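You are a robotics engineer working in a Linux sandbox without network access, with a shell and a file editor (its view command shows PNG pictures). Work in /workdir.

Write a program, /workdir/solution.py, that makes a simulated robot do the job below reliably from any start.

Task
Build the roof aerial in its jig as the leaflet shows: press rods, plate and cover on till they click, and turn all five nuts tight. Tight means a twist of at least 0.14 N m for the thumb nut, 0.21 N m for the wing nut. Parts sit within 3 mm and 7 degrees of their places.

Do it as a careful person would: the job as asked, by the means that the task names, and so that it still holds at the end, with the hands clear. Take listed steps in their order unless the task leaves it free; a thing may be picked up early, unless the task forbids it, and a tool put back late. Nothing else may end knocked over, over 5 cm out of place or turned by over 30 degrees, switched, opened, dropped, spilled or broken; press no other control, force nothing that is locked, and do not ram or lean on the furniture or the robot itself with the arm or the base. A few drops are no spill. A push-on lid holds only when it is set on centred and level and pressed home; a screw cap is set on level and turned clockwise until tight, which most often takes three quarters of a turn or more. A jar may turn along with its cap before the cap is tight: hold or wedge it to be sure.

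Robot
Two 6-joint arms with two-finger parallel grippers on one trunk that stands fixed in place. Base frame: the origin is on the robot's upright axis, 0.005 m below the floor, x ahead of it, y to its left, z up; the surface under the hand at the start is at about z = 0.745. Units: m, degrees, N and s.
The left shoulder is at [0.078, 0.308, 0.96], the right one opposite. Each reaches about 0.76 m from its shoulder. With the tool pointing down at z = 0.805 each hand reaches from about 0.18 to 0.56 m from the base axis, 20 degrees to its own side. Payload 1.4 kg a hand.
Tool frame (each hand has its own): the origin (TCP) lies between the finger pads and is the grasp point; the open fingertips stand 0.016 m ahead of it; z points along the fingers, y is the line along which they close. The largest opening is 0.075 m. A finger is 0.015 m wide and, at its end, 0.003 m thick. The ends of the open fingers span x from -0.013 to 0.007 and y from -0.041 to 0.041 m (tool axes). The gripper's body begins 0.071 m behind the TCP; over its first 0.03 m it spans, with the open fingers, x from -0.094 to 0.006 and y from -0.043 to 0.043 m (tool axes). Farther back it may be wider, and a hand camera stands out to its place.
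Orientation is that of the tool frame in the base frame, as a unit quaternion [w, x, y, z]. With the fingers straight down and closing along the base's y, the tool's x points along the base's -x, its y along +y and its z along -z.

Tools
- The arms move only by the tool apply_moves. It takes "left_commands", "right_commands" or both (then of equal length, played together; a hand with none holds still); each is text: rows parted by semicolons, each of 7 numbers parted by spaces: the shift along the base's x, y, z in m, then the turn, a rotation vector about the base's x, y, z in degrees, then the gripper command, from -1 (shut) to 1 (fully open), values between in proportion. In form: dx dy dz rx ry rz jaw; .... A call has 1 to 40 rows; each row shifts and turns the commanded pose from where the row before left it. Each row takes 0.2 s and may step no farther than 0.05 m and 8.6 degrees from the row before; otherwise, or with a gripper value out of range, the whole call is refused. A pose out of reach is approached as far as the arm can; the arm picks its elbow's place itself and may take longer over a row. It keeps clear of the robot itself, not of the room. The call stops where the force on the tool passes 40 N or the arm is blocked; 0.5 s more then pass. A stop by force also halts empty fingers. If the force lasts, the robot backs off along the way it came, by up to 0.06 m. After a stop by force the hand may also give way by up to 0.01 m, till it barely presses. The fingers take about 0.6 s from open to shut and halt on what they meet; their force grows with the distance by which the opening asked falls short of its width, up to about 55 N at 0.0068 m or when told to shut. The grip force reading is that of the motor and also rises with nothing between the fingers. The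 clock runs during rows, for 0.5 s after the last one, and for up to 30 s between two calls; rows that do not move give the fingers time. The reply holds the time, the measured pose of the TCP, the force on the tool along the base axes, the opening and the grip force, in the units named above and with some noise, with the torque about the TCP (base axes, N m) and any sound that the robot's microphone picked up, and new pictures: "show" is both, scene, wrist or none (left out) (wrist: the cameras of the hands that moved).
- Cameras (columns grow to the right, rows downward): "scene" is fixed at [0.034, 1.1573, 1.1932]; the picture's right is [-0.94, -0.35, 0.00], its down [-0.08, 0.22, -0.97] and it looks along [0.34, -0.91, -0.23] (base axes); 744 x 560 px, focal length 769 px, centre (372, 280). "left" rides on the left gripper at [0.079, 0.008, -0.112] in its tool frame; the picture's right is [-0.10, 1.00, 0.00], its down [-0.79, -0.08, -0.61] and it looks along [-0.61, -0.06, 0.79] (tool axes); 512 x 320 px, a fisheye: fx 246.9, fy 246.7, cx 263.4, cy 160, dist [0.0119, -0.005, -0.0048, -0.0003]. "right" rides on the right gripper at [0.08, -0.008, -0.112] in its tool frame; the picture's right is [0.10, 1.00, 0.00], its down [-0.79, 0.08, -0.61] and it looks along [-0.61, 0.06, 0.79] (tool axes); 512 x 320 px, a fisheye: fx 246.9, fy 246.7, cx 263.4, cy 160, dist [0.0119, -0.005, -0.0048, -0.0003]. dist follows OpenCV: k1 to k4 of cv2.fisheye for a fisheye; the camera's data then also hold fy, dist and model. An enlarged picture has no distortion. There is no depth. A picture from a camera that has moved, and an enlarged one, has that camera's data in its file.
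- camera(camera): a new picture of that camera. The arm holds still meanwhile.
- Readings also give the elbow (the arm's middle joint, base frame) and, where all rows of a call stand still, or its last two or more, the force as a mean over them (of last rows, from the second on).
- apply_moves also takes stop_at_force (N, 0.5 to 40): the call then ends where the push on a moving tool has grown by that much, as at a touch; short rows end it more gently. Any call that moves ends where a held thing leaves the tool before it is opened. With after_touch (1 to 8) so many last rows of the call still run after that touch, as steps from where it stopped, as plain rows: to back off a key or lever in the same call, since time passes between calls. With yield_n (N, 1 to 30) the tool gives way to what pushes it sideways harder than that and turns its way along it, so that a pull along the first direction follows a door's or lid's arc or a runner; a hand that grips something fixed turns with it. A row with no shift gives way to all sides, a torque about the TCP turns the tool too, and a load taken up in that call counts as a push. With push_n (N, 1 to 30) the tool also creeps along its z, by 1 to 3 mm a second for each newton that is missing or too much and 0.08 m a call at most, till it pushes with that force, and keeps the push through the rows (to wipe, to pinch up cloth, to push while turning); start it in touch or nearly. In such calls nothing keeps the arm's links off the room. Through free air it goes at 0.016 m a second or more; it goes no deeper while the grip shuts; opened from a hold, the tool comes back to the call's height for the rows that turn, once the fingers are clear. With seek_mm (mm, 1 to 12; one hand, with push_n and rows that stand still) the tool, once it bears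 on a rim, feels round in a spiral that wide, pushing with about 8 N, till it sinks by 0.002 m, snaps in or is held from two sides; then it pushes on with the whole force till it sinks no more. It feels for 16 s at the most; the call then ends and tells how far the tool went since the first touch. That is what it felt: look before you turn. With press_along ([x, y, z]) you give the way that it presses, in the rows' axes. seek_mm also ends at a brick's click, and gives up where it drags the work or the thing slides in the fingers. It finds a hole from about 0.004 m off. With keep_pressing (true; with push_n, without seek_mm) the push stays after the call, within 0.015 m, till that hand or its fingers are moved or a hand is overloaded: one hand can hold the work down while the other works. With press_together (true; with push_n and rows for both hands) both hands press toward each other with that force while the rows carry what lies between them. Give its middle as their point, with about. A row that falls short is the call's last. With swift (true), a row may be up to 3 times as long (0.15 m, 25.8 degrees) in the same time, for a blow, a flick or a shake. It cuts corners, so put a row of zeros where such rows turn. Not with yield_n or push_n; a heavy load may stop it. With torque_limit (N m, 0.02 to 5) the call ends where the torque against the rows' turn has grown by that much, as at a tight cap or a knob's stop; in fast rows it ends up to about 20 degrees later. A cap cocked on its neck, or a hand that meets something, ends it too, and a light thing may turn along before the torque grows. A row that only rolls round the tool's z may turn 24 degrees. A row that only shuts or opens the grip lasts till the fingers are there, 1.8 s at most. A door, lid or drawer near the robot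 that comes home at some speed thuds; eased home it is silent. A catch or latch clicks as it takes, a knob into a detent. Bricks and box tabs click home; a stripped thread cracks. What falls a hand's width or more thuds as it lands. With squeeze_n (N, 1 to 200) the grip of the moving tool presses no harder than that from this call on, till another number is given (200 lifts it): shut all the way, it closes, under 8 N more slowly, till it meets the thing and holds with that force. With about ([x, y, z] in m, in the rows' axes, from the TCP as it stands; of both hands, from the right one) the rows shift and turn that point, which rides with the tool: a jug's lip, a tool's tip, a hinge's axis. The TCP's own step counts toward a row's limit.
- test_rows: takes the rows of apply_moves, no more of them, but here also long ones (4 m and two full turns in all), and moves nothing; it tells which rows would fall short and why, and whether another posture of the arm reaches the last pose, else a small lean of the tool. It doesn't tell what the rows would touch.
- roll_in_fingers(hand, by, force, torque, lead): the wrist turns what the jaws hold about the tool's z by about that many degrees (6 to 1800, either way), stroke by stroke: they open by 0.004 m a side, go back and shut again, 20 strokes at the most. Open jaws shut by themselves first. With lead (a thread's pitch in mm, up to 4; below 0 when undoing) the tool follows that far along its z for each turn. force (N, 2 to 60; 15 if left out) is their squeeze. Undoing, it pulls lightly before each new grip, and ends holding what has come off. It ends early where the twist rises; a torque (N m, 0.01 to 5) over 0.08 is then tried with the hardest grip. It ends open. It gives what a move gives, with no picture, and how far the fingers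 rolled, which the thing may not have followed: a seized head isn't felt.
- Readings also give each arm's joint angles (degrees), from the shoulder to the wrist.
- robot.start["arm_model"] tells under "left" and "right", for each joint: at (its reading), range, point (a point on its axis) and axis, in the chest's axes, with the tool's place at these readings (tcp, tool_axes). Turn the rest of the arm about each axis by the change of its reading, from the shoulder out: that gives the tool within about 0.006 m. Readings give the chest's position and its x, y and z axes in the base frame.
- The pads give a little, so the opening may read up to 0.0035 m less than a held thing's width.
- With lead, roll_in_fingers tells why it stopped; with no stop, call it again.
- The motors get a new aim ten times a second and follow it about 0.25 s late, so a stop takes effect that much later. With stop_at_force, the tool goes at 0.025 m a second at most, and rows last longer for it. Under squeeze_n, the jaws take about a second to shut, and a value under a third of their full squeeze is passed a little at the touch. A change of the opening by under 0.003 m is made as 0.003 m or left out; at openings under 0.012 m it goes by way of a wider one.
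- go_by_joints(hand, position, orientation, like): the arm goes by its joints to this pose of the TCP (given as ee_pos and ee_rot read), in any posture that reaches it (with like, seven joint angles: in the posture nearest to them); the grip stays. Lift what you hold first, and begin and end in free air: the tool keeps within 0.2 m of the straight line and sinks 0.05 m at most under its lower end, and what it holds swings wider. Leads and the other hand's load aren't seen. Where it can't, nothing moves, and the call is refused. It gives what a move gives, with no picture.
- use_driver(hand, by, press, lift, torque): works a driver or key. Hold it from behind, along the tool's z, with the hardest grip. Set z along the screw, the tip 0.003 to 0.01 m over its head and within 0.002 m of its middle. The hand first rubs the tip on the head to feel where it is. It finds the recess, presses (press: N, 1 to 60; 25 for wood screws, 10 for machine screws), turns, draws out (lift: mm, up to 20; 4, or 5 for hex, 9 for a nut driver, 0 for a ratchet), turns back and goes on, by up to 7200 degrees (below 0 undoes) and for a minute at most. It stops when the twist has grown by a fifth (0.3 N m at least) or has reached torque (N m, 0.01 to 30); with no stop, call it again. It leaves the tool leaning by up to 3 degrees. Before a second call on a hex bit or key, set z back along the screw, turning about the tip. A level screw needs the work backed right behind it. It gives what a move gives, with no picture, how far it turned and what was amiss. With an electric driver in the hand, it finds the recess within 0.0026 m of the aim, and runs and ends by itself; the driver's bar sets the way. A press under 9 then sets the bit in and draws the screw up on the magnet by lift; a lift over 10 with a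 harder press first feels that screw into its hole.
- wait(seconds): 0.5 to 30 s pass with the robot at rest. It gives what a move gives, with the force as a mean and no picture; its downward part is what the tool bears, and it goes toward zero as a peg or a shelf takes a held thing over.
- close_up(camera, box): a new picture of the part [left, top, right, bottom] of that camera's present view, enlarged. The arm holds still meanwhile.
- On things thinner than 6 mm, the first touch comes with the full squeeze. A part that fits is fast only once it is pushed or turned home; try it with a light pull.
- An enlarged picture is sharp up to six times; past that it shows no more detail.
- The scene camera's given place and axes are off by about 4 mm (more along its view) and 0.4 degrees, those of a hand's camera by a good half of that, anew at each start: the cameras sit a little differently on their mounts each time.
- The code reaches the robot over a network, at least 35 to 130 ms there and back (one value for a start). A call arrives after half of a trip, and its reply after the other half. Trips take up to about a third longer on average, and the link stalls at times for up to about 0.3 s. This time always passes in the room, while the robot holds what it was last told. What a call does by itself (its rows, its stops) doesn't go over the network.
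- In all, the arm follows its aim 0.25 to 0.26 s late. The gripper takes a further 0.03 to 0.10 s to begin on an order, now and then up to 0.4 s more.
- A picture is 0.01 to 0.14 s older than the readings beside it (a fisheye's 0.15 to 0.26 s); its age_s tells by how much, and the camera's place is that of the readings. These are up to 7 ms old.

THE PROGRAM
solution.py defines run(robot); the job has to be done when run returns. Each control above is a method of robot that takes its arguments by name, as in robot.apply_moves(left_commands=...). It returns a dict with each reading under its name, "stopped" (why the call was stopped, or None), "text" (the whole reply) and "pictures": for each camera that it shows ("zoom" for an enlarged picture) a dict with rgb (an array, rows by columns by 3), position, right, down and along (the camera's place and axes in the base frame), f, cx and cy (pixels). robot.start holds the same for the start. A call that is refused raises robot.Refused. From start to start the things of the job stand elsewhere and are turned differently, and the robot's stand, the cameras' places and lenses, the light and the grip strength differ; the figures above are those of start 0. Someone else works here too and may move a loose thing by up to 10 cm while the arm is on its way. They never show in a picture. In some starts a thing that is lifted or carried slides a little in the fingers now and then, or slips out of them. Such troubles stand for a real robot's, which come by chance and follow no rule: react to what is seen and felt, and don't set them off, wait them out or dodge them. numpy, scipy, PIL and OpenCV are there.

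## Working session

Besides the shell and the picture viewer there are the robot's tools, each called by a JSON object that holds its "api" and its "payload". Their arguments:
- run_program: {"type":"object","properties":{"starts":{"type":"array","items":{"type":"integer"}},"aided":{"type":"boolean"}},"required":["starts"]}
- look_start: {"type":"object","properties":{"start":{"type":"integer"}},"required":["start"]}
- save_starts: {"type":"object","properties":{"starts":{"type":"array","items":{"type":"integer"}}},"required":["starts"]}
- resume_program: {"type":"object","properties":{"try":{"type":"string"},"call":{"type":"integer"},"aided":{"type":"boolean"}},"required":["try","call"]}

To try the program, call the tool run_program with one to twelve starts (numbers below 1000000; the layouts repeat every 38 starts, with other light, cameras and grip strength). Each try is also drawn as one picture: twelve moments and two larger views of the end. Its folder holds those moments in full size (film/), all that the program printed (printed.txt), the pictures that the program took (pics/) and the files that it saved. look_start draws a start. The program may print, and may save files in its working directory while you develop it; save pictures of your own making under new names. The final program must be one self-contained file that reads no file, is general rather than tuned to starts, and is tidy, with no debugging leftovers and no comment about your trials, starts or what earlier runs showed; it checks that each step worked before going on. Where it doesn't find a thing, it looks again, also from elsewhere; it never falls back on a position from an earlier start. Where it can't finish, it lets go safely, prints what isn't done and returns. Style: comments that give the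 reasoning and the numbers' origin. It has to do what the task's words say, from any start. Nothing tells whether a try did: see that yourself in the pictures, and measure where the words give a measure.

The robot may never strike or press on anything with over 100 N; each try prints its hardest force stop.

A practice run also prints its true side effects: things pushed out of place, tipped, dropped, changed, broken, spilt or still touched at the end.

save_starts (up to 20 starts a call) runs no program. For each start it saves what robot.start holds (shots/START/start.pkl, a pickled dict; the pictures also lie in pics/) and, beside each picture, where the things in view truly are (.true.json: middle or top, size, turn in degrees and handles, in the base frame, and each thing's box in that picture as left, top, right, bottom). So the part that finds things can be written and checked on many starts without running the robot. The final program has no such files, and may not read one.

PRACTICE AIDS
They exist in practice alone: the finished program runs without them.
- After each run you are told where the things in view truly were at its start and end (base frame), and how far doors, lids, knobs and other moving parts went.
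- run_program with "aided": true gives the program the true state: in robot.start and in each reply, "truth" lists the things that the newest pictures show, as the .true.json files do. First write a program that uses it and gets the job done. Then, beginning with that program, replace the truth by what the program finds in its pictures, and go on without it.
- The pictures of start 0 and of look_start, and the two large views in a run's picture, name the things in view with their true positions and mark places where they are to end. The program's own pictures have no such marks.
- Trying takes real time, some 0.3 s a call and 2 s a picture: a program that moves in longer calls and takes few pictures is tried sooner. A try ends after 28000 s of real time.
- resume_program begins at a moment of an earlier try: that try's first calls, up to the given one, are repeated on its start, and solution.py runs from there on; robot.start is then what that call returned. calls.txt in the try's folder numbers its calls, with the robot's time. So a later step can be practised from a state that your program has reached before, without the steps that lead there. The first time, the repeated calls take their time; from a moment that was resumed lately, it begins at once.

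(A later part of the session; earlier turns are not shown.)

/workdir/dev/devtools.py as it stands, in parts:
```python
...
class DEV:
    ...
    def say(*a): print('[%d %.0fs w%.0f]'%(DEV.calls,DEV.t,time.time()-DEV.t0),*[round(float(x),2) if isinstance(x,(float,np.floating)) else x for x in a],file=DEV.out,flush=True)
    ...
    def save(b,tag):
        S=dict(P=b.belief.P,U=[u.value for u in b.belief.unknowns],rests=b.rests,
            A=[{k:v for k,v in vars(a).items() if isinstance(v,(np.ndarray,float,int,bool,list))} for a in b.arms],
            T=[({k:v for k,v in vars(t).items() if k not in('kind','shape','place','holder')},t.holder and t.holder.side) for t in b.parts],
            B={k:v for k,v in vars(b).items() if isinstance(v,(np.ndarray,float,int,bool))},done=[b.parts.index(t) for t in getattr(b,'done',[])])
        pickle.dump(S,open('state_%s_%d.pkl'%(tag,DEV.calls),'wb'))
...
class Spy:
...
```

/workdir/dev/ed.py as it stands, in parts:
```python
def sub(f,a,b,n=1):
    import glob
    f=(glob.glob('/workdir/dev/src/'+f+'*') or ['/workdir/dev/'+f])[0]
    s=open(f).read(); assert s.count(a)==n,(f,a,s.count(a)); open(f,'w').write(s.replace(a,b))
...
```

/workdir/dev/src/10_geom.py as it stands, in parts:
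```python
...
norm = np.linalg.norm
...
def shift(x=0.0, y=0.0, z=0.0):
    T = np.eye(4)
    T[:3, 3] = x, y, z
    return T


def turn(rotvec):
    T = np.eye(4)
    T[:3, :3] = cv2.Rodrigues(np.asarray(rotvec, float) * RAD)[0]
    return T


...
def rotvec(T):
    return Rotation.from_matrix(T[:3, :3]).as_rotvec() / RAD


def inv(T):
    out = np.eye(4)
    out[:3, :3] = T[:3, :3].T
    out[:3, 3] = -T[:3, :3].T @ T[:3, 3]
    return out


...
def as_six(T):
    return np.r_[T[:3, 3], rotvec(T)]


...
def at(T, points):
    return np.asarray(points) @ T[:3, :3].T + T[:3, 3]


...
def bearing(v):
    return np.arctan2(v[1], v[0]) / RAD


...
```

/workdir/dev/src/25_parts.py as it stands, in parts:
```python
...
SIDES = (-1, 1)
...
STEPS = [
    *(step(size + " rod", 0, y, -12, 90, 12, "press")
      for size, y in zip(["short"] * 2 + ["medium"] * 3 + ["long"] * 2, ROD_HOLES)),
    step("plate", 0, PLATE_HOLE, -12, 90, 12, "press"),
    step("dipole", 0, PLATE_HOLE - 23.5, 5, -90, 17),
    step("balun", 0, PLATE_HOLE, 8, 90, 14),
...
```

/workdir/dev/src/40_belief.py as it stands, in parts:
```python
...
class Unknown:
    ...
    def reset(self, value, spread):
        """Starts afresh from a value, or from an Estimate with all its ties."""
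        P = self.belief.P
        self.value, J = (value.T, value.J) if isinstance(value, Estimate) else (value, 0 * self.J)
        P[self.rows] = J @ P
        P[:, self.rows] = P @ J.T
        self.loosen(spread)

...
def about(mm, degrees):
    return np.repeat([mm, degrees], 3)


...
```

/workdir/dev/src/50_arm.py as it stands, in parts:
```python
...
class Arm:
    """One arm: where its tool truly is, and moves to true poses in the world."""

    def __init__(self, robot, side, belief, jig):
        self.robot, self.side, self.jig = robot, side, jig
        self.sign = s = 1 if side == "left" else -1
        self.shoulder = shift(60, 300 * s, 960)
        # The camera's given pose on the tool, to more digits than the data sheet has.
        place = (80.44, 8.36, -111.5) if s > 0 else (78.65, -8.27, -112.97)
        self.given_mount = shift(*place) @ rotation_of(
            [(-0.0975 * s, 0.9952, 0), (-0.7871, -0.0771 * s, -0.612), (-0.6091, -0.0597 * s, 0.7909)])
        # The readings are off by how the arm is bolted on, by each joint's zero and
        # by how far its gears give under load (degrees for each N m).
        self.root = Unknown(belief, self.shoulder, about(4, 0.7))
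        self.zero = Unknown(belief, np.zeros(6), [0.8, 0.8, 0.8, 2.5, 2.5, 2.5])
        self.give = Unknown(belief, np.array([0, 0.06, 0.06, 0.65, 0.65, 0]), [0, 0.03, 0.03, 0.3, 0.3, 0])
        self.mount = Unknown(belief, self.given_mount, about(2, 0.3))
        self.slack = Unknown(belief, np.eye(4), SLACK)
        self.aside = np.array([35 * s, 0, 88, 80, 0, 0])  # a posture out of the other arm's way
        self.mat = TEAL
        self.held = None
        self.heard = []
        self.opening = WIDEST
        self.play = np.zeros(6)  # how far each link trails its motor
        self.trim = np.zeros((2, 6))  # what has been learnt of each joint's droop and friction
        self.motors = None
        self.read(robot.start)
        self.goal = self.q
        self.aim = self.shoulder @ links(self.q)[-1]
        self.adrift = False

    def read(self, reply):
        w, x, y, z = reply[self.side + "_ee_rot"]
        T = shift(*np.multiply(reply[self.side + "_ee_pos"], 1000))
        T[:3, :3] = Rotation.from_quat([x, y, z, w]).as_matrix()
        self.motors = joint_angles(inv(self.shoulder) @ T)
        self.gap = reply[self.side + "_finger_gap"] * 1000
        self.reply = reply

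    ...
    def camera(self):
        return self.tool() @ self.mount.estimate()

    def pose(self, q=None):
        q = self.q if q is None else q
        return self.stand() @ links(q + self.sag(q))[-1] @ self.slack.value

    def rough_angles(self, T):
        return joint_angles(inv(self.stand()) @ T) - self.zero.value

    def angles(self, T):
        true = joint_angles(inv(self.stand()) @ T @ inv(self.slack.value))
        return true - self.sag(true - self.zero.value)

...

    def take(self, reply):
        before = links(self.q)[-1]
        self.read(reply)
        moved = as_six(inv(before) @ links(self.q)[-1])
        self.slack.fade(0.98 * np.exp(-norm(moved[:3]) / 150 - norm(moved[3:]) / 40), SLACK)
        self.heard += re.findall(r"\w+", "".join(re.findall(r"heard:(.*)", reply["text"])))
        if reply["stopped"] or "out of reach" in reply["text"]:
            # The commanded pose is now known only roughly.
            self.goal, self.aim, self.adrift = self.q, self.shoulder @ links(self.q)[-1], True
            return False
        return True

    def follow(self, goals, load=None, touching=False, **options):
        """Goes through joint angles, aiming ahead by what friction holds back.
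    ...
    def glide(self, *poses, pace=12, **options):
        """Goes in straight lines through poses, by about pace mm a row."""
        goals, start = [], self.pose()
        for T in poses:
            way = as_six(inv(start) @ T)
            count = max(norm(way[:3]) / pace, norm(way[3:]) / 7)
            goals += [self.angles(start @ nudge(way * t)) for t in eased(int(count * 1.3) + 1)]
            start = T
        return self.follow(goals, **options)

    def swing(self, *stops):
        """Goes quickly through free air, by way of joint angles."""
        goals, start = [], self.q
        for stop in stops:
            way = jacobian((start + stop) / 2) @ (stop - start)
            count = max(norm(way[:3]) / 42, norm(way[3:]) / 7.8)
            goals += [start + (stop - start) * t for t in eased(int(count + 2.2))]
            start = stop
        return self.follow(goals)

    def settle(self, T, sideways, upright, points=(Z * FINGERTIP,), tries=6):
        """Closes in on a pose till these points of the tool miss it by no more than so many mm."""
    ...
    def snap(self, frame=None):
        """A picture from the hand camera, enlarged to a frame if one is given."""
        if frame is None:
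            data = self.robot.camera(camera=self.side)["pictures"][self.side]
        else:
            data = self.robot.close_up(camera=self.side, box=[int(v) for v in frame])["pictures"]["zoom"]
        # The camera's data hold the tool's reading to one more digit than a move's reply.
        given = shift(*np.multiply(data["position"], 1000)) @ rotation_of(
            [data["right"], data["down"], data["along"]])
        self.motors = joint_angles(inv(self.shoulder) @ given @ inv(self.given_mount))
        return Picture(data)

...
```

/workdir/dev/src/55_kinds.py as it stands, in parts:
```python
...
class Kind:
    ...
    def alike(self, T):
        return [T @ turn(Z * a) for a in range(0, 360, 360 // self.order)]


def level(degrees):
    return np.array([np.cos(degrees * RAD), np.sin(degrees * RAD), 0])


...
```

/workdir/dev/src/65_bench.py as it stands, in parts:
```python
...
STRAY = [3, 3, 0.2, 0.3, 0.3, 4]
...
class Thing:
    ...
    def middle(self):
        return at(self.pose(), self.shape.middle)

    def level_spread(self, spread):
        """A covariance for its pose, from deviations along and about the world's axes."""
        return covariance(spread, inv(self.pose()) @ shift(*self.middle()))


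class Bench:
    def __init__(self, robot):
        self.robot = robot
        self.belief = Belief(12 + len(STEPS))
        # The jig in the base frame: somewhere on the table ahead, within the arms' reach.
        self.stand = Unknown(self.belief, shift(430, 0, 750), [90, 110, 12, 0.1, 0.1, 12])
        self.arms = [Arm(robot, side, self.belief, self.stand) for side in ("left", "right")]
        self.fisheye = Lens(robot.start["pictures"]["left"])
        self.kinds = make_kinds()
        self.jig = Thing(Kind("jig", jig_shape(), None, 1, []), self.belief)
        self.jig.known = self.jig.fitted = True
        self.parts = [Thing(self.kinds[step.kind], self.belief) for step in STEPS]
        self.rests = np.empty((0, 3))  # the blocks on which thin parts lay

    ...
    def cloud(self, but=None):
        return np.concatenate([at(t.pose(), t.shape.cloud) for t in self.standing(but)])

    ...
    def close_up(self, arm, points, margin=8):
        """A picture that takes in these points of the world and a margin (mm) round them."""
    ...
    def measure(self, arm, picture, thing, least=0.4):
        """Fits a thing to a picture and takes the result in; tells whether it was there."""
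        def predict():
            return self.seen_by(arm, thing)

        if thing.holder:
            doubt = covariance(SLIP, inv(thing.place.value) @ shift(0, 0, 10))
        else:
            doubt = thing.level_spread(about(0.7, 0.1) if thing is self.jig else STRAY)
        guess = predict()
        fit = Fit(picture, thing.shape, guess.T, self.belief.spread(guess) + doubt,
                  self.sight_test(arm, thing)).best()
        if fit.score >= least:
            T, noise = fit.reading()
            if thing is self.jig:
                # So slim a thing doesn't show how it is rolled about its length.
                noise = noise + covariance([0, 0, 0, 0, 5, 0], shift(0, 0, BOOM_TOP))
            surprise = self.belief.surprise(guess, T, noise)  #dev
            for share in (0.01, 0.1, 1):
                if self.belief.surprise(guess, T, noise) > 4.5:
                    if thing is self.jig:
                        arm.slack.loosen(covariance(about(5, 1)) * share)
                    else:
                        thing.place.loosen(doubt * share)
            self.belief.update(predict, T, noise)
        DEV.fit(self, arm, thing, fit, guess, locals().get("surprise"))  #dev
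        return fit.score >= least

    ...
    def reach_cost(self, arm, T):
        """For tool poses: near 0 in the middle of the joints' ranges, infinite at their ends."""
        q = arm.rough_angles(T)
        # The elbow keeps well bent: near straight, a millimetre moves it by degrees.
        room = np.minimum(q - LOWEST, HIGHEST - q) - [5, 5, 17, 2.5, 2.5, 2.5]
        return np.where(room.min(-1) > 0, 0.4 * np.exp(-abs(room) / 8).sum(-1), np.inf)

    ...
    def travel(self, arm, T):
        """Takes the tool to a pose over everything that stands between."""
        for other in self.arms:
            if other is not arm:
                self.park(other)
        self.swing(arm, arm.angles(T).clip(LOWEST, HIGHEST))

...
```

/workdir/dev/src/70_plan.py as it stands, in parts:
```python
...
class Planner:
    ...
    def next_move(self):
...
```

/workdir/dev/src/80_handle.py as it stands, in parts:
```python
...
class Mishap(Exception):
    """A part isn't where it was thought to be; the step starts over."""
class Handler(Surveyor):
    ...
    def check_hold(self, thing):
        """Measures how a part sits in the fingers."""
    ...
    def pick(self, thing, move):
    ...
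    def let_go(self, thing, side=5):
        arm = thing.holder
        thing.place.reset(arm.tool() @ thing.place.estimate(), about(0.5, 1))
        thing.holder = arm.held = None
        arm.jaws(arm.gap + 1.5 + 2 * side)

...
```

```bash
cd /workdir/dev; cat src/80_handle.py src/85_build.py; cat devtools.py build.py ed.py r2.py
```

```text
# ----------------------------------------------------------------------------
# Taking parts up and letting them go
# ----------------------------------------------------------------------------

class Mishap(Exception):
    """A part isn't where it was thought to be; the step starts over."""


class Handler(Surveyor):
    def lose(self, thing, why):
        if thing.holder:
            self.let_go(thing)
        thing.known = False
        raise Mishap(why)

    def find_again(self, arm, thing):
        """Measures a loose part from close by, without trusting how it was turned."""
        middle = thing.middle()
        picture = self.close_up(arm, at(thing.pose(), thing.shape.corners))
        if self.measure(arm, picture, thing, CONVINCING):
            return
        for anyhow in (False, True):
            for fit in self.recognise(arm, picture, thing.kind, middle, 10, thing, anyhow):
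                DEV.blob(middle, 0, None, [fit], fit)  #dev
                if fit.score > CONVINCING - 0.07:
                    return self.adopt(arm, thing, fit)
        self.lose(thing, "it has moved")

    def check_hold(self, thing):
        """Measures how a part sits in the fingers."""
        arm = thing.holder
        if arm.gap > 2:
            if self.look(arm, thing):
                return
            thing.place.loosen(9 * covariance(SLIP, inv(thing.place.value)))
            if self.look(arm, thing, 20):
                return
        self.lose(thing, "it has slipped from the fingers")

    def pick(self, thing, move):
        arm, grip = move.arm, move.grip
        planner = Planner(self, thing)
        back = shift(0, 0, -STANDOFF)
        P = thing.pose()
        for _ in range(3):
            arm.opening, cost = planner.opening(arm, P, grip)
            before = P @ grip.T
            self.travel(arm, before @ back)
            self.find_again(arm, thing)
            P = min(thing.kind.alike(thing.pose()), key=lambda T: norm(rotvec(inv(P) @ T)))
            change = as_six(inv(before) @ P @ grip.T)
            if norm(change[3:]) > 20 or norm(change[:3]) > 25:
                raise Mishap("it lies otherwise than it seemed")
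            if norm(change[:2]) < 6:
                break
        T = P @ grip.T
        arm.glide(T @ shift(0, 0, -14))
        arm.settle(T @ shift(0, 0, -14), (arm.opening - grip.width) / 2 - 1.5, 3)
        arm.glide(T, pace=7)
        arm.settle(T, 1.3, 1.0, tries=3)
        arm.jaws(0, squeeze_n=200)
        DEV.say("   gap", arm.gap, grip.width, arm.reply[arm.side + "_grasp_force"])  #dev
        if not -4.5 < arm.gap - grip.width < 3:
            arm.jaws(grip.width + 10)
            arm.glide(T @ back)
            thing.place.loosen(thing.level_spread(STRAY))
            raise Mishap("the fingers missed it")
        # Closing, the fingers draw the part to their middle and square it up.
        hold = inv(arm.pose()) @ P
        hold[1, 3] = inv(grip.T)[1, 3]
        thing.holder, arm.held = arm, thing
        thing.place.reset(hold, covariance([1, 0.5, 1, 1.5, 2, 1.5], inv(hold) @ shift(0, 0, 10)))
        self.lift(arm, planner.cloud)
        self.check_hold(thing)

    def lift(self, arm, cloud):
        """Draws the hand and what it holds away, by the way that leaves them the most room."""
        T = arm.pose(arm.goal)
        cloud = cloud[norm(cloud - T[:3, 3], axis=1) < 230]

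        def room(offset):
            moved = shift(*offset) @ T
            room = self.clearance(moved, arm.gap if arm.held else arm.opening, cloud, -99)
            if arm.held:
                points = at(inv(moved @ arm.held.place.value), cloud)
                points = points[norm(points - arm.held.shape.middle, axis=1) < arm.held.shape.radius + 6]
                room = min(room, arm.held.shape.distance(points).min(initial=99))
            return min(room, 5)

        ways = [(first, first + away * STANDOFF)
                for first in [3 * Z, -3 * T[:3, 2]] + [3 * Z + 8 * level(a) for a in range(0, 360, 45)] * bool(arm.held)
                for away in (Z, unit(Z - T[:3, 2]), -T[:3, 2])]
        best = -np.inf
        for first, last in ways:
            merit = -sum(np.exp(-room(first + (last - first) * t) / 2) for t in np.linspace(0, 1, 7))
            if merit > best + 0.3:
                best, way = merit, (first, last)
            if best > -1:
                break
        DEV.say("   lift", way, best)  #dev
        arm.glide(*(shift(*offset) @ T for offset in way))

    def let_go(self, thing, side=5):
        arm = thing.holder
        thing.place.reset(arm.tool() @ thing.place.estimate(), about(0.5, 1))
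        thing.holder = arm.held = None
        arm.jaws(arm.gap + 1.5 + 2 * side)

    def set_down(self, thing, target):
        """Puts the held part on the mat; if it leans a little, it rocks upright."""
        arm, kind = thing.holder, thing.kind

        def tool(height):
            return shift(0, 0, height) @ target @ inv(thing.place.value)

        self.travel(arm, tool(25))
        self.check_hold(thing)
        arm.glide(tool(6))
        arm.glide(tool(0))
        arm.settle(tool(0), 4, 0.8, tries=2)
        self.let_go(thing)
        up = min((rest[2, :3] for rest in kind.rests), key=lambda up: angle(up, target[2, :3]))
        rocked = turn(unit(np.cross(up, target[2, :3])) * angle(up, target[2, :3]))
        thing.place.reset(kind.grounded(target @ rocked), about(0, 0))
        thing.place.loosen(thing.level_spread(STRAY))
        arm.glide(arm.pose(arm.goal) @ shift(0, 0, -12), shift(0, 0, 12) @ arm.pose(arm.goal) @ shift(0, 0, -STANDOFF))
        self.find_again(arm, thing)


# ----------------------------------------------------------------------------
# Fitting the parts
# ----------------------------------------------------------------------------

class Builder(Handler):
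    def sight_seat(self, arm, thing, seat):
        """Measures the jig and the held part in the same picture, so that the arm's errors drop out."""
        points = np.r_[at(thing.pose(), thing.shape.corners), [seat[:3, 3] + Y * 55 * s for s in SIDES]]
        picture = self.close_up(arm, points)
        self.measure(arm, picture, self.jig)
        if not self.measure(arm, picture, thing):
            self.check_hold(thing)

# appended to development builds only
import os,sys,time,pickle
np.set_printoptions(suppress=True,linewidth=200,precision=1)
class DEV:
    out=sys.stdout; log=[]; n=0; calls=0; t=0; t0=time.time(); draw=True; dir='.'
    @staticmethod
    def say(*a): print('[%d %.0fs w%.0f]'%(DEV.calls,DEV.t,time.time()-DEV.t0),*[round(float(x),2) if isinstance(x,(float,np.floating)) else x for x in a],file=DEV.out,flush=True)
    @staticmethod
    def show(fit,tag):
        DEV.n+=1
        if not DEV.draw: return
        im=np.ascontiguousarray(fit.picture.rgb[...,::-1]).astype(np.uint8)
        for T,c in((fit.guess,(0,160,255)),(fit.T,(255,0,255))):
            f=copy.copy(fit); f.T=T
            for u in np.round(fit.picture.pixels(at(T,f.edges()[0]))).astype(int)[::2 if c[0]==0 else 1]: im[u[1]:u[1]+2,u[0]:u[0]+2]=c
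        cv2.imwrite(DEV.dir+'/f%04d_%03d_%s.jpg'%(DEV.calls,DEV.n,tag.replace(' ','')),im)
    @staticmethod
    def fit(bench,arm,thing,fit,guess,surprise):
        DEV.show(fit,thing.kind.name)
        W=thing.pose(); c=shift(*(thing.shape.middle if thing is not bench.jig else (0,arm.pose()[1,3],46))); d=as_six(inv(guess.T@c)@fit.T@c)
        DEV.say('  fit',DEV.n,arm.side[0],thing.kind.name,'held' if thing.holder else '','sc',fit.score,'len',round(fit.length),'d',W[:3,:3]@d[:3],W[:3,:3]@d[3:],'sur',surprise)
    @staticmethod
    def plan(p,cost,m):
        if not m: return DEV.say('plan',p.thing.kind.name,'NONE',as_six(p.thing.pose()))
        P=p.thing.pose()
        DEV.say('plan',p.thing.kind.name,cost,m.arm.side,'final' if m.final else 'via',P[:3,3],'->',m.target[:3,3],'up %.0f %.0f'%(angle(P[:3,2],Z),angle(m.target[:3,2],Z)),'w',m.grip.width,'tip',at(m.grip.T,Z*16),'lean %.0f %.0f'%(angle((P@m.grip.T)[:3,2],-Z),angle((m.target@m.grip.T)[:3,2],-Z)))
    @staticmethod
    def blob(middle,radius,kind,fits,fit):
        if fit: DEV.show(fit,'B%02d'%(fit.score*100)+fit.kind.name)
        DEV.say(' blob',DEV.n,middle[:2].round(),round(radius),kind and kind.name,[(f.kind.name,round(float(f.score),2),round(f.length),*(f.note if f is fit else())) for f in sorted(filter(None,fits),key=lambda f:-f.score)[:3]])
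    @staticmethod
    def masks(rgb,masks,clear):
        if not DEV.draw or os.path.exists('m%04d.jpg'%DEV.calls): return
        o=np.zeros(rgb.shape,np.uint8)+60
        for (k,m),c in list(zip(masks,[(0,0,255),(0,255,255),(255,0,0),(255,255,255)]))[::-1]: o[m]=c
        o[~clear]//=4; cv2.imwrite('m%04d.jpg'%DEV.calls,np.vstack([rgb[...,::-1].astype(np.uint8),o]))
    @staticmethod
    def check(b):
        tr=list(truth_poses(b.kinds,b.robot.seen.values(),b.stand.value)) if b.robot.seen else []
        for t in b.parts:
            DEV.say('part',t.kind.name,t.known and (t.middle(),'z0 %.1f tilt %.0f yaw %.0f'%(at(t.pose(),t.shape.corners)[:,2].min(),angle(t.pose()[:3,2],Z),bearing(t.pose()[:3,1]))))
    @staticmethod
    def save(b,tag):
        S=dict(P=b.belief.P,U=[u.value for u in b.belief.unknowns],rests=b.rests,
            A=[{k:v for k,v in vars(a).items() if isinstance(v,(np.ndarray,float,int,bool,list))} for a in b.arms],
            T=[({k:v for k,v in vars(t).items() if k not in('kind','shape','place','holder')},t.holder and t.holder.side) for t in b.parts],
            B={k:v for k,v in vars(b).items() if isinstance(v,(np.ndarray,float,int,bool))},done=[b.parts.index(t) for t in getattr(b,'done',[])])
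        pickle.dump(S,open('state_%s_%d.pkl'%(tag,DEV.calls),'wb'))
    @staticmethod
    def load(b,f):
        S=pickle.load(open(f,'rb')); b.belief.P[:]=S['P']; vars(b).update(S['B']); b.done=[b.parts[k] for k in S['done']]
        for u,v in zip(b.belief.unknowns,S['U']): u.value=v
        for a,d in zip(b.arms,S['A']): vars(a).update(d)
        for t,(d,h) in zip(b.parts,S['T']):
            vars(t).update(d)
            if h: t.holder=b.arms[h=='right']; t.holder.held=t
        DEV.calls=int(f[:-4].split('_')[-1])
class Spy:
    def __init__(s,r): s.r=r; s.start=r.start; s.Refused=r.Refused; s.log=[]; s.seen={}; s.truth=r.start.get('truth',[])
    def __getattr__(s,n):
        def f(**k):
            r=getattr(s.r,n)(**k); DEV.calls+=1; DEV.t=r.get('time_s',DEV.t); s.truth=r.get('truth',s.truth)
            odd=[l for l in r['text'].split('\n') if not re.match(r'(left|right)(_| joints)|chest|time_s',l)] if n not in('camera','close_up') else []
            if odd: DEV.say('  !!',n,odd)
            return r
        return f
def truth_jig(truth):
    g=lambda n:[t for t in truth if t['name']==n][0]
    bal,dip=g('balun board'),g('dipole loop'); d=np.subtract(bal['centre'],dip['centre'])
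    J=turn(Z*(bearing(d)-bearing([136,582.6]))); J[:3,3]=np.multiply(dip['centre'],1000)-at(J,[0,-342.6,0]); J[2,3]=bal['foot_top_z'][0]*1000-10
    return J
NAMES={'short director rod':'short rod','medium director rod':'medium rod','long director rod':'long rod','terminal plate':'plate','terminal cover':'cover','dipole loop':'dipole','balun board':'balun','thumb nut':'thumb nut','reflector grid':'reflector','nylon washer':'washer','mast saddle':'saddle','mast strap':'strap','wing nut':'wing nut'}
def truth_poses(kinds,truth,J):
    for t in truth:
        if t['name'] in NAMES:
            k=kinds[NAMES[t['name']]]
            yield k,inv(J)@shift(*np.multiply(t['centre'],1000))@turn(Z*t['yaw'])@turn(Y*t['tilt'])@shift(*-k.shape.middle)
import glob,sys,re
def source(dev=True):
    s=''.join(open(f).read() for f in sorted(glob.glob('/workdir/dev/src/*.py')))
    if dev: return s+open('/workdir/dev/devtools.py').read()
    return ''.join(l for l in s.splitlines(True) if not l.rstrip().endswith('#dev')).rstrip()+'\n'
if __name__=='__main__':
    s=source(False) if sys.argv[1]=='final' else source()+open('/workdir/dev/'+sys.argv[1]).read()
    compile(s,'s','exec'); open('/workdir/solution.py','w').write(s); print(len(s.splitlines()),'lines')
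def sub(f,a,b,n=1):
    import glob
    f=(glob.glob('/workdir/dev/src/'+f+'*') or ['/workdir/dev/'+f])[0]
    s=open(f).read(); assert s.count(a)==n,(f,a,s.count(a)); open(f,'w').write(s.replace(a,b))
def between(f,a,b,new):
    import glob
    f=(glob.glob('/workdir/dev/src/'+f+'*') or ['/workdir/dev/'+f])[0]
    s=open(f).read(); assert s.count(a)==1,(f,a,s.count(a)); i=s.index(a); j=s.index(b,i+1) if b else len(s); open(f,'w').write(s[:i]+new+s[j:])
def test(b):
    b.find_jig(); b.search(); DEV.check(b); DEV.save(b,'s')
    n=0
    for st in STEPS[:8]:
        c=[t for t in b.parts if t.kind.name==st.kind and t.known and not t.fitted and t.pose()[2,2]>.9]
        if not c: continue
        t=c[0]; m=Planner(b,t,t.kind.alike(st.seat)).next_move()
        if not m or not m.final: continue
        try: b.pick(t,m)
        except Mishap as e: DEV.say('MISHAP',e); continue
        a=m.arm; seat=m.target; tool=lambda h: shift(0,0,h)@seat@inv(t.place.value)
        seat=min(t.kind.alike(seat),key=lambda S:norm(rotvec(inv(m.target@m.grip.T)@S@inv(t.place.value))))
        rel=lambda: as_six(inv(shift(*seat[:3,3]))@t.pose()@inv(seat)@shift(*seat[:3,3]))
        rep=lambda s: DEV.say('   ',s,rel(),'F',a.reply[a.side+'_wrist_force'],a.heard)
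        b.travel(a,tool(st.entry+14)); b.sight_seat(a,t,seat); a.correct(); a.glide(tool(st.entry+3)); b.sight_seat(a,t,seat)
        a.settle(tool(st.entry+3),.5,1,[t.place.value[:3,3]]); rep('above')
        for h in (st.entry-3,st.entry-8,0):
            a.correct(level=True); a.glide(tool(h)); rep('h%d'%h)
        b.sight_seat(a,t,seat); rep('seen'); DEV.save(b,'in')
        for F in (4,8,12,16,20,24,28):
            T=a.pose(); f=T[:3,:3].T@(-Z*F); a.follow([a.goal]*2,load=[np.r_[f,np.cross(t.place.value[:3,3]/1000,f)]]*2); rep('F%d'%F)
            if 'click' in a.heard: break
        a.heard=[]
        a.follow([a.goal]*2); rep('relax'); b.let_go(t); t.fitted=True; b.lift(a,b.cloud()); t.place.loosen(about(2,3))
        pic=b.close_up(a,np.r_[at(t.pose(),t.shape.corners),[seat[:3,3]+Y*55*s for s in SIDES]]); b.measure(a,pic,b.jig); b.measure(a,pic,t); rep('end'); DEV.save(b,'r')
def run(robot):
    DEV.out=open('out.txt','w')
    import traceback
    try: test(Builder(Spy(robot)))
    except Exception: DEV.say(traceback.format_exc())
```

View /workdir/start0/pics/000_scene.png

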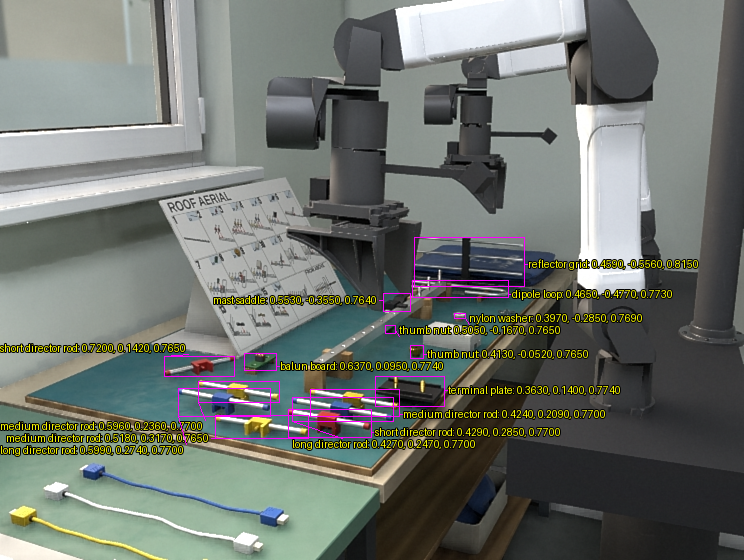

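```bash
cd /workdir/dev; cat tplan.py off.py leaf.py | head -120; ls ../runs; ls ../runs/001*/pics | head -30; cat r1.py r3.py
```

```text
from off import *
t=time.time(); print({k.name:(len(k.grips),sum(g.fits for g in k.grips),len(k.shape.cloud)) for k in make_kinds().values()},time.time()-t)
for s in map(int,sys.argv[1:]):
    b=offline(s); print('START',s,b.stand.value[:3,3]); rng=np.random.default_rng(s)
    for t,p in zip([t for t in b.parts if t.kind.name=='wing nut'],[(47,-100),(-48,-58),(-150,-243)]):
        t.known=True; t.place.value=shift(*p,0)@turn(Z*rng.uniform(0,360))@t.kind.rests[1]
    for st in STEPS:
        c=[t for t in b.parts if t.kind.name==st.kind and t.known and not t.fitted]
        if not c: continue
        t=min(c,key=lambda t:-t.pose()[2,2])
        for k in range(5):
            m=Planner(b,t,t.kind.alike(shift(0,0,st.entry if st.finish=='screw' else 0 if st.finish else 3)@st.seat)).next_move()
            if not m or m.final: break
            R=m.target.copy(); tilt=angle(R[:3,2],Z)
            t.place.value=t.kind.grounded(turn_about(R[:3,3],unit(np.cross(R[:3,2],Z))*tilt)@R) if tilt<30 else R
        t.place.value=st.seat; t.fitted=True
import os
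os.environ['OPENBLAS_NUM_THREADS']='1'
import build,glob,json
open('/tmp/dev_%d.py'%os.getpid(),'w').write(build.source())
exec(compile(build.source(),'/tmp/dev_%d.py'%os.getpid(),'exec'))
from types import SimpleNamespace as NS
_k=[]
_mk=make_kinds
def make_kinds():
    if not _k: _k.append(_mk())
    return _k[0]
def offline(s,cls=None):
    st=pickle.load(open(f'/workdir/shots/{s}/start.pkl','rb'))
    tr=list({(t['name'],tuple(t['centre'])):t for f in glob.glob(f'/workdir/shots/{s}/pics/*.true.json') for t in json.load(open(f))['things']}.values())
    b=(cls or Bench)(NS(start=st)); J=truth_jig(tr); b.stand.value=J
    for k,T in truth_poses(b.kinds,tr,J):
        t=next(t for t in b.parts if t.kind is k and not t.known); t.known=True; t.place.value=k.grounded(T) if abs(at(T,k.shape.corners)[:,2].min())<1.5 else T
    return b
from cal1 import *
ims=[]
for s in(0,1,2,3,5,6,7,8,9):
    st=pickle.load(open(f'../shots/{s}/start.pkl','rb')); import json
    tr=[t for f in glob.glob(f'../shots/{s}/pics/*.true.json') for t in json.load(open(f))['things']]
    o,RJ=lib0.jigframe(tr); J=np.eye(4); J[:3,:3]=RJ; J[:3,3]=o*1000
    c=st['pictures']['scene']; L=Lens(c); im=np.ascontiguousarray(c['rgb'][...,::-1])
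    P=np.array([(195,-195,0),(195,225,0),(300,225,225),(300,-195,225)],float)
    cv2.polylines(im,[L.pixels(at(inv(camT(c))@J,P)).astype(np.int32)],True,(255,0,255))
    P=np.array([(160,-430,860),(160,430,860),(160,430,780),(160,430,860),(-100,430,860)],float)
    cv2.polylines(im,[L.pixels(at(inv(camT(c)),P)).astype(np.int32)],False,(0,0,255))
    ims.append(cv2.resize(im,None,fx=.7,fy=.7,interpolation=cv2.INTER_AREA))
cv2.imwrite('a.png',np.vstack([np.hstack(ims[i:i+3]) for i in(0,3,6)]))
002_start0
003_start0
004_start10
004_start5
005_start4
005_start5
006_start16
007_start5
008_start5
009_start1
009_start5
013_start14
013_start2
014_start14
014_start45
015_start2
015_start45
016_start3
016_start45
017_start45
018_start45
def run(robot):
    DEV.out=open('out.txt','w')
    import traceback
    try:
        b=Surveyor(Spy(robot)); b.find_jig(); DEV.say('stand',as_six(b.stand.value)); b.search(); DEV.check(b); DEV.save(b,'s')
    except Exception: DEV.say(traceback.format_exc())
def test(b):
    b.find_jig(); np.set_printoptions(precision=2)
    a,y,lean=b.arms[0],90,15
    b.aim_camera(np.array([0,y,0.]),300,[a]); b.sight_jig(a,Y*y)
    T=shift(0,y,105)@turn(Y*(180-lean))@shift(0,0,-16); b.travel(a,shift(0,0,20)@T); b.sight_jig(a,Y*y,60)
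    A=lambda h:a.angles(shift(0,0,h)@T); err=lambda h=0:at(a.pose(),Z*16)-at(T,Z*16)-Z*h
    for hs,o in(((7,7,0),{}),((7,7,0),{}),((7,7,0),dict(stop_at_force=30)),((12,12,9,6,4,2,1,0),{})):
        a.follow([A(h) for h in hs],**o); DEV.say('reply',hs,o,a.reply['time_s'],err(),a.reply['chest position'],a.reply['chest axes'][2])
        for k in range(11):
            if k in(8,9,10): r=b.robot.wait(seconds=.5); DEV.say('  wait',r['time_s'],r['chest position'],r['chest axes'][2])
            p=b.close_up(a,[(0,y-60,46),(0,y+60,46)]); g=b.seen_by(a,b.jig)
            f=Fit(p,b.jig.shape,g.T,b.belief.spread(g)+b.jig.level_spread(about(1.5,.01)),b.sight_test(a,b.jig)).best()
            d=-(at(inv(g.T)@f.T,[0,y,46])-[0,y,46]); DEV.say('   read',err(),'true',err()+d)
def run(robot):
    DEV.out=open('out.txt','w'); DEV.draw=False
    import traceback
    try: test(Builder(Spy(robot)))
    except Exception: DEV.say(traceback.format_exc())ls: cannot access '../runs/001*/pics': No such file or directory
```

```bash
cd /workdir/runs; ls 015_start2 | head -20; ls 015_start2/*.pkl 015_start45/*.pkl; grep -v "blob\|fit\|swing" 015_start45/out.txt | cut -c1-220 | head -90
```

```text
calls.txt
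f0004_001_roughjig.jpg
f0005_002_jig.jpg
f0006_003_fingers.jpg
f0007_004_fingers.jpg
f0010_005_roughjig.jpg
f0011_006_jig.jpg
f0012_007_fingers.jpg
f0013_008_fingers.jpg
f0016_009_jig.jpg
f0018_010_B82cover.jpg
f0019_011_B78plate.jpg
f0020_012_B37thumbnut.jpg
f0022_013_jig.jpg
f0024_014_B20longrod.jpg
f0025_015_B13mediumrod.jpg
f0026_016_B79thumbnut.jpg
f0027_017_B72balun.jpg
f0028_018_B46thumbnut.jpg
f0029_019_B44shortrod.jpg
015_start2/state_in_103.pkl
015_start2/state_in_132.pkl
015_start2/state_in_166.pkl
015_start2/state_r_114.pkl
015_start2/state_r_143.pkl
015_start2/state_r_177.pkl
015_start2/state_s_78.pkl
015_start45/state_in_130.pkl
015_start45/state_in_161.pkl
015_start45/state_in_193.pkl
015_start45/state_in_95.pkl
015_start45/state_r_106.pkl
015_start45/state_r_141.pkl
015_start45/state_r_172.pkl
015_start45/state_r_204.pkl
015_start45/state_s_73.pkl
[4 12s w14] rough jig left 0.88 0.73 [-1.1 -2.1  1.2 -0.2 -1.1 -0.3]
[6 12s w17] fingers left 0.56 [-1.5 -0.1 -0.2  0.  -0.1  0. ]
[7 12s w18] fingers left 0.54 [-2.  -0.1  2.2  0.  -0.1  0.2]
[10 20s w24] rough jig right 0.89 0.62 [ 0.4 -1.3  0.2  0.1 -2.8  0.2]
[12 20s w27] fingers right 0.55 [ 0.5 -3.4 -0.5  0.2 -0.   0. ]
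[13 20s w28] fingers right 0.55 [ 0.  -4.   1.6  0.3 -0.  -0.1]
[73 96s w155] part short rod (array([-84.5, 416.5,  13. ]), 'z0 -0.0 tilt 0 yaw 180')
[73 96s w155] part short rod (array([ 84.8, 340.1,  13. ]), 'z0 0.0 tilt 0 yaw -180')
[73 96s w155] part medium rod (array([-92.5, 478.5,  10.3]), 'z0 2.0 tilt 89 yaw 30')
[73 96s w155] part medium rod (array([ 84.8, 378.1,  13. ]), 'z0 -0.1 tilt 0 yaw -180')
[73 96s w155] part medium rod (array([104.4, 451. ,   8. ]), 'z0 -0.0 tilt 90 yaw -178')
[73 96s w155] part long rod (array([-84.5, 377.4,  13. ]), 'z0 -0.2 tilt 1 yaw -180')
[73 96s w155] part long rod (array([210.2, 340.7,   8. ]), 'z0 -0.0 tilt 90 yaw 65')
[73 96s w155] part plate (array([-119.1,  253.3,   17. ]), 'z0 -0.1 tilt 0 yaw -161')
[73 96s w155] part dipole (array([  -0.6, -340. ,   16.4]), 'z0 11.2 tilt 2 yaw -0')
[73 96s w155] part balun (array([133.7, 239.9,  18.3]), 'z0 11.0 tilt 1 yaw -89')
[73 96s w155] part thumb nut (array([35.9, 60.2,  8. ]), 'z0 -0.0 tilt 0 yaw 89')
[73 96s w155] part thumb nut (array([83.8, 49.3,  8. ]), 'z0 -0.0 tilt 0 yaw 91')
[73 96s w155] part cover (array([-109.1,  103. ,   15.1]), 'z0 -0.1 tilt 0 yaw -122')
[73 96s w155] part reflector (array([  -0.1, -420.3,   58.7]), 'z0 2.7 tilt 1 yaw -180')
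[73 96s w155] part washer (array([ -79.2, -154.2,   11. ]), 'z0 8.9 tilt 0 yaw 90')
[73 96s w155] part wing nut (array([-137.6, -270.4,    9.5]), 'z0 -0.0 tilt 0 yaw -90')
[73 96s w155] part saddle (array([  79.1, -214.8,    6.8]), 'z0 -0.1 tilt 0 yaw -180')
[73 96s w155] part strap (array([ 140.5, -214.6,   18.5]), 'z0 9.5 tilt 1 yaw -180')
[73 96s w155] part wing nut (array([-161.9, -125.6,    7. ]), 'z0 0.0 tilt 88 yaw -81')
[73 96s w155] part wing nut (array([-119.7,  -55.9,    7. ]), 'z0 0.1 tilt 88 yaw 30')
[73 96s w155] plan short rod 1.17 left final [-84.4 416.5   0. ] -> [  0.  279.6  34. ] up 0 0 w 16.0 tip [-0.   0.  14.5] lean 0 0
[77 113s w162]    settle 0 [-0.8  0.8 -0.1]
[78 114s w163]    settle 0 [-0.3  0.2  0.2]
[79 115s w164]    gap 15.1 16.0 54.5
[79 115s w164]    lift (array([0., 0., 3.]), array([ 0.,  0., 41.])) -0.57
[91 126s w177]    settle 5 [-0.2 -0.3 -1.1]
[91 126s w177]     above [-0.2 -0.3 13.9 -0.1  0.  -0. ] F [-1.5, 0.9, 1.0] []
[92 126s w178]     h9 [ 1.8 -1.1 11.9 -0.2 -0.4  0.1] F [-0.2, 0.8, 1.0] []
[93 127s w180]     h4 [-0.2 -0.8  6.7 -0.1 -0.1 -0. ] F [1.3, 0.5, 0.6] []
[94 128s w183]     h0 [-0.5  0.1  1.5  0.1  0.2  0.1] F [-2.5, 0.4, 3.7] []
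[95 128s w184]     seen [-0.6 -0.2  1.5  0.   0.3  0.1] F [-2.5, 0.4, 3.7] []
[96 129s w188]     F4 [-0.3 -0.1  1.2  0.   0.2  0.1] F [-0.5, -0.1, 4.7] []
[97 130s w192]     F8 [-0.7 -0.5  0.3  0.1  0.2 -0.1] F [0.4, -0.8, 7.2] []
[98 131s w196]     F12 [-0.2 -0.2 -0.4  0.2  0.2  0.1] F [0.1, 0.2, 11.8] []
[99 132s w199]     F16 [-0.1  0.4 -1.4  0.2  0.2  0.1] F [-0.2, 0.6, 15.4] []
[100 133s w203]   !! apply_moves ['heard: snap']
[100 133s w203]     F20 [-0.1  0.2 -2.8  0.2  0.2  0.1] F [0.3, 0.0, 19.0] []
[101 134s w206]     F24 [-0.2 -0.2 -3.7  0.2  0.2  0.1] F [0.5, 0.7, 24.5] []
[102 135s w209]     F28 [-0.1 -0.1 -4.4  0.2  0.3 -0.1] F [-0.4, 1.3, 26.6] []
[103 137s w214]     relax [-0.3 -0.5  0.8  0.   0.3  0.1] F [0.0, -0.3, 3.5] []
[104 138s w215]    lift (array([0., 0., 3.]), array([ 0.,  0., 41.])) -0.64
[106 140s w218]     end [-0.6 -0.3  1.3 -0.   0.1 -0. ] F [2.5, 0.2, -1.3] []
[106 140s w218] plan short rod 1.17 left final [ 85.  340.5   0. ] -> [  0.  241.6  34. ] up 0 0 w 16.0 tip [-0.   0.  14.5] lean 0 0
[109 143s w221]    settle 0 [-1.8 -0.  -0.1]
[113 147s w223]    settle 2 [-0.5  0.3 -1.8]
[114 148s w224]    gap 15.1 16.0 55.2
[114 148s w224]    lift (array([0., 0., 3.]), array([ 0.,  0., 41.])) -0.57
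[126 159s w239]    settle 5 [-1.3  0.  -2. ]
[126 159s w239]     above [-1.3  0.  13.   0.2  0.3  0.1] F [0.7, 0.4, 1.0] []
[127 160s w240]     h9 [ 1.6 -0.9 11.6 -0.2 -0.3  0.1] F [1.1, 0.0, 0.4] []
[128 161s w241]     h4 [ 0.7 -0.3  8.2 -0.2 -0.3  0.1] F [0.4, -0.4, 0.0] []
[129 162s w243]     h0 [ 0.6 -0.5  6.4 -0.1 -0.5  0.1] F [-0.7, 0.7, 1.0] []
[130 162s w244]     seen [ 0.2 -0.9  6.3 -0.1 -0.4  0.1] F [-0.7, 0.7, 1.0] []
[131 163s w248]     F4 [-0.   0.6  1.4  0.2 -0.2 -0.2] F [1.4, -0.3, 4.4] []
[132 164s w252]     F8 [ 0.   0.9  0.5  0.2 -0.2 -0.2] F [1.4, -0.1, 8.7] []
[133 165s w255]     F12 [-0.3  0.4 -0.2  0.3 -0.2 -0.2] F [-0.4, -0.4, 10.1] []
[134 166s w260]     F16 [-0.3  0.8 -1.2  0.4 -0.2 -0.3] F [1.5, -0.7, 14.9] []
[135 167s w264]     F20 [-0.4  0.3 -1.7  0.4 -0.1 -0.3] F [0.8, 0.3, 19.0] []
[136 168s w268]   !! apply_moves ['heard: snap']
[136 168s w268]     F24 [-0.1  0.3 -3.3  0.4 -0.3 -0.3] F [2.2, -0.8, 22.6] []
[137 169s w271]     F28 [ 0.   0.7 -4.5  0.5 -0.2 -0.3] F [0.1, 1.3, 25.6] []
[138 170s w276]     relax [-0.1  0.4  1.3  0.  -0.2 -0.2] F [0.6, 0.0, -1.6] []
[139 172s w278]    lift (array([0., 0., 3.]), array([ 0.,  0., 41.])) -0.81
[141 173s w280]     end [-0.7  0.   1.  -0.2  0.2 -0.2] F [-1.0, 0.2, -1.6] []
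[141 173s w280] plan medium rod 1.17 left final [ 85.  378.4   0. ] -> [  0.  203.6  34. ] up 0 0 w 16.0 tip [-0.   0.  14.5] lean 0 0
[144 178s w284]    settle 0 [-1.   0.1  0.2]
[145 179s w284]    settle 0 [-0.1  0.2 -0.5]
[146 180s w286]    gap 15.1 16.0 55.0
[146 180s w286]    lift (array([0., 0., 3.]), array([ 0.,  0., 41.])) -0.57
[157 191s w300]    settle 5 [ 0.3  0.1 -0.9]
[157 191s w300]     above [ 0.3  0.1 14.1  0.3  0.1 -0. ] F [-4.1, 1.5, -1.0] []
[158 192s w301]     h9 [ 2.4 -1.8 13.6 -0.4 -0.4 -0. ] F [0.1, 0.6, -0.3] []
[159 193s w303]     h4 [ 2.6 -2.  12.1 -0.4 -0.5  0.1] F [2.8, -0.2, 6.2] []
[160 194s w306]     h0 [ 2.4 -1.  11.9 -0.4 -0.5  0.1] F [-0.9, 0.7, 4.6] []
[161 194s w307]     seen [ 2.  -1.4 11.8 -0.3 -0.4  0. ] F [-0.9, 0.7, 4.6] []
[162 195s w311]     F4 [ 2.5 -1.4 11.2 -0.4 -0.5  0. ] F [3.0, 0.3, 9.3] []
[163 196s w315]     F8 [ 2.4 -1.4 10.5 -0.2 -0.5  0. ] F [2.9, 0.6, 11.5] []
[164 197s w318]     F12 [ 2.5 -1.   9.7 -0.1 -0.5  0. ] F [-0.4, 1.4, 14.0] []
[165 198s w322]     F16 [ 2.4 -1.3  8.9 -0.1 -0.5  0. ] F [0.1, 0.7, 18.6] []
[166 199s w326]     F20 [ 2.3 -1.   8.2 -0.1 -0.5  0. ] F [2.8, -0.8, 23.3] []
[167 200s w329]     F24 [ 1.9 -0.8  6.9 -0.  -0.4  0. ] F [0.6, -0.1, 25.5] []
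[168 201s w333]     F28 [ 0.1 -0.7  5.2  0.1 -0.1 -0.1] F [1.5, 2.0, 30.0] []
[169 202s w338]     relax [ 2.5 -1.8 11.9 -0.5 -0.6 -0.1] F [0.1, 0.3, 4.7] []
[170 204s w342]    lift (array([0., 0., 3.]), array([ 0.,  0., 41.])) -1.08
```

```bash
cd /workdir/dev; cat > /tmp/e.py <<'EOF'
import sys; sys.path.insert(0,'/workdir/dev')
from ed import *
# shared list of sounds, also from camera replies
sub('50_',"def __init__(self, robot, side, belief, jig):\n        self.robot, self.side, self.jig = robot, side, jig",
 "def __init__(self, robot, side, belief, jig, heard):\n        self.robot, self.side, self.jig, self.heard = robot, side, jig, heard")
sub('50_',"        self.heard = []\n","")
sub('50_','''        self.heard += re.findall(r"\\w+", "".join(re.findall(r"heard:(.*)", reply["text"])))\n''',"        self.listen(reply)\n")
sub('50_',"    def take(self, reply):",'''    def listen(self, reply):
        self.heard += re.findall(r"\\w+", " ".join(re.findall(r"heard:(.*)", reply["text"])))
        return reply

    def take(self, reply):''')
sub('50_','''data = self.robot.camera(camera=self.side)["pictures"][self.side]''','''reply = self.robot.camera(camera=self.side)''')
sub('50_','''data = self.robot.close_up(camera=self.side, box=[int(v) for v in frame])["pictures"]["zoom"]\n''',
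 '''reply = self.robot.close_up(camera=self.side, box=[int(v) for v in frame])
        data = self.listen(reply)["pictures"][self.side if frame is None else "zoom"]\n''')
sub('50_','''            start = T
        return self.follow(goals, **options)''','''            start = T
        # The last row is doubled, so that the arm is at rest for the next picture.
        return self.follow(goals + goals[-1:], **options)''')
sub('50_',"    def swing(self, *stops):",'''    def bear_down(self, poses, forces, point, **options):
        """Goes through poses, a row each, pressing down with so many newtons at a point of the tool."""
        pushes = [-force * T[2, :3] for T, force in zip(poses, forces)]
        load = [np.r_[push, np.cross(point / 1000, push)] for push in pushes]
        return self.follow([self.angles(T) for T in poses], load, **options)

    def swing(self, *stops):''')
sub('65_','''        self.arms = [Arm(robot, side, self.belief, self.stand) for side in ("left", "right")]''','''        self.heard = []
        self.arms = [Arm(robot, side, self.belief, self.stand, self.heard) for side in ("left", "right")]''')
sub('65_','''thing.level_spread(about(0.7, 0.1) if thing is self.jig else STRAY)''','''thing.level_spread(about(0.7, 0.1 if thing is self.jig else 0.7) if thing.fitted else STRAY)''')
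EOF
python3 /tmp/e.py
cat > src/85_build.py <<'EOF'

# ----------------------------------------------------------------------------
# Fitting the parts
# ----------------------------------------------------------------------------

# Where to aim after a part has caught on its stud's top: the same again, then round about.
RETRIES = [0 * X] * 3 + [level(a) * (0.8 + a / 1500) for a in range(0, 1200, 137)]


class Builder(Handler):
    def sight_seat(self, arm, thing, seat):
        """Measures the aerial and the part in the same picture, so that the arm's errors drop out."""
        points = np.r_[at(thing.pose(), thing.shape.corners), [seat[:3, 3] + Y * 55 * s for s in SIDES]]
        picture = self.close_up(arm, points)
        near = [t for t in self.parts if t.fitted and t is not thing and abs(t.middle() - seat[:3, 3])[1] < 60]
        for landmark in [self.jig] + sorted(near, key=lambda t: abs(t.shape.radius - 50))[:2]:
            self.measure(arm, picture, landmark)
        return self.measure(arm, picture, thing)

    def insert(self, thing, seat, entry, depth):
        """Brings the held part over its seat, and down past its entry by depth."""
        arm = thing.holder

        def tool(offset):
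            return shift(*offset) @ seat @ inv(thing.place.value)

        def height():
            return (thing.pose() - seat)[2, 3]

        def sight():
            if not self.sight_seat(arm, thing, seat):
                self.check_hold(thing)

        def sink(offset, start, end):
            heights = np.linspace(start, end, int((start - end) / 4) + 2)[[*range(1, int((start - end) / 4) + 2), -1, -1]]
            arm.bear_down([tool(offset + Z * h) for h in heights], [0] * (len(heights) - 2) + [2, 2], thing.place.value[:3, 3])
            DEV.rel("sink %.0f" % end, thing, seat)  #dev

        self.travel(arm, tool(Z * (entry + 16)))
        sight()
        for offset in RETRIES:
            arm.glide(tool(offset + Z * (entry + 8)))
            DEV.rel("hover", thing, seat)  #dev
            arm.glide(tool(offset + Z * (entry + 2.5)))
            DEV.rel("low", thing, seat)  #dev
            sight()
            DEV.rel("seen", thing, seat)  #dev
            arm.settle(tool(offset + Z * (entry + 2)), 0.6, 1.5, [thing.place.value[:3, 3]], tries=3)
            sink(offset, entry + 2, entry - min(depth, 6))
            if depth < 6:
                return
            if height() < entry - 3:
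                sink(offset, entry - 6, entry - depth)
                sight()
                DEV.rel("seen", thing, seat)  #dev
                if height() < entry - depth + 4:
                    return
            arm.glide(shift(0, 0, entry + 12 - height()) @ arm.pose(), touching=True)
        raise Mishap("it doesn't go on")

EOF
cat >> devtools.py <<'EOF'
def _rel(s,t,seat,a=None):
    a=a or t.holder; r=as_six(inv(shift(*seat[:3,3]))@t.pose()@inv(seat)@shift(*seat[:3,3]))
    DEV.say('    ',s,r,*(('F',a.reply[a.side+'_wrist_force'],'M',a.reply[a.side+'_ft_torque'],'gap',a.gap) if a else ()))
DEV.rel=_rel
EOF
cat > r4.py <<'EOF'
def fit_loose(b,st):
    c=[t for t in b.parts if t.kind.name==st.kind and t.known and not t.fitted]
    t=min(c,key=lambda t:-t.pose()[2,2])
    lift=st.entry if st.finish=='screw' else 0 if st.finish else 3
    seats=[st.seat@turn(Z*a) for a in range(0,360,15)] if st.finish=='screw' else t.kind.alike(st.seat)
    m=Planner(b,t,[shift(0,0,lift)@s for s in seats]).next_move()
    b.pick(t,m); a=m.arm
    seat=min(seats,key=lambda S:norm(rotvec(inv(m.target@m.grip.T)@S@inv(t.place.value))))
    if st.finish=='screw':
        ok=[s for s in seats if np.isfinite(b.reach_cost(a,shift(0,0,lift+16)@s@inv(t.place.value)))]
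        q5=[a.rough_angles(s@inv(t.place.value))[5] for s in ok]; DEV.say('q5',np.array(q5),[round(bearing(s[:3,0])) for s in ok])
        DEV.save(b,'n'); return
    b.insert(t,seat,st.entry,st.entry-lift)
    b.let_go(t); b.lift(a,b.cloud()); t.place.reset(seat,[.5,.5,2,2,2,1]); b.sight_seat(a,t,seat); DEV.rel('end',t,seat); t.fitted=True
    DEV.save(b,'r')
def test(b):
    DEV.load(b,'/workdir/runs/015_start45/state_s_73.pkl')
    for a in b.arms: a.heard=b.heard; a.trim=np.zeros((2,6)); a.read(b.robot.start); vars(a).pop('q',None)
    for st in STEPS[16-1:18]: fit_loose(b,st)
def run(robot):
    DEV.out=open('out.txt','w')
    import traceback
    try: test(Builder(Spy(robot)))
    except Exception: DEV.say(traceback.format_exc())
EOF
python3 build.py r4.py; python3 -c "
import pickle; S=pickle.load(open('/workdir/runs/015_start45/state_s_73.pkl','rb')); print(S['A'][0])"
```

```text
2006 lines
{'sign': 1, 'shoulder': array([[  1.,   0.,   0.,  60.],
       [  0.,   1.,   0., 300.],
       [  0.,   0.,   1., 960.],
       [  0.,   0.,   0.,   1.]]), 'given_mount': array([[-9.75065707e-02, -7.87095187e-01, -6.09076051e-01,
         8.04400000e+01],
       [ 9.95234881e-01, -7.71057231e-02, -5.96844955e-02,
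         8.36000000e+00],
       [ 1.41297747e-05, -6.11993362e-01,  7.90862899e-01,
        -1.11500000e+02],
       [ 0.00000000e+00,  0.00000000e+00,  0.00000000e+00,
         1.00000000e+00]]), 'aside': array([35,  0, 88, 80,  0,  0]), 'mat': array([0.4416368 , 0.00322723], dtype=float32), 'heard': [], 'opening': 75, 'travel': array([ 1.        , -1.        , -1.        ,  1.        , -0.11737649,
       -1.        ]), 'trim': array([0., 0., 0., 0., 0., 0.]), 'q': array([ 3.48403074e+01,  1.82260219e-01,  8.76064206e+01,  8.02996088e+01,
       -1.55318763e-02, -8.25160913e-02]), 'gap': 75.0, 'goal': array([35.,  0., 88., 80.,  0.,  0.]), 'aim': array([[-8.00751412e-01, -5.70736122e-01,  1.81817093e-01,
         2.79580773e+02],
       [-5.56297833e-01,  8.21132918e-01,  1.27567445e-01,
         4.55453155e+02],
       [-2.22103349e-01,  1.00535670e-03, -9.75022611e-01,
         1.05342580e+03],
       [ 0.00000000e+00,  0.00000000e+00,  0.00000000e+00,
         1.00000000e+00]]), 'adrift': False}
```

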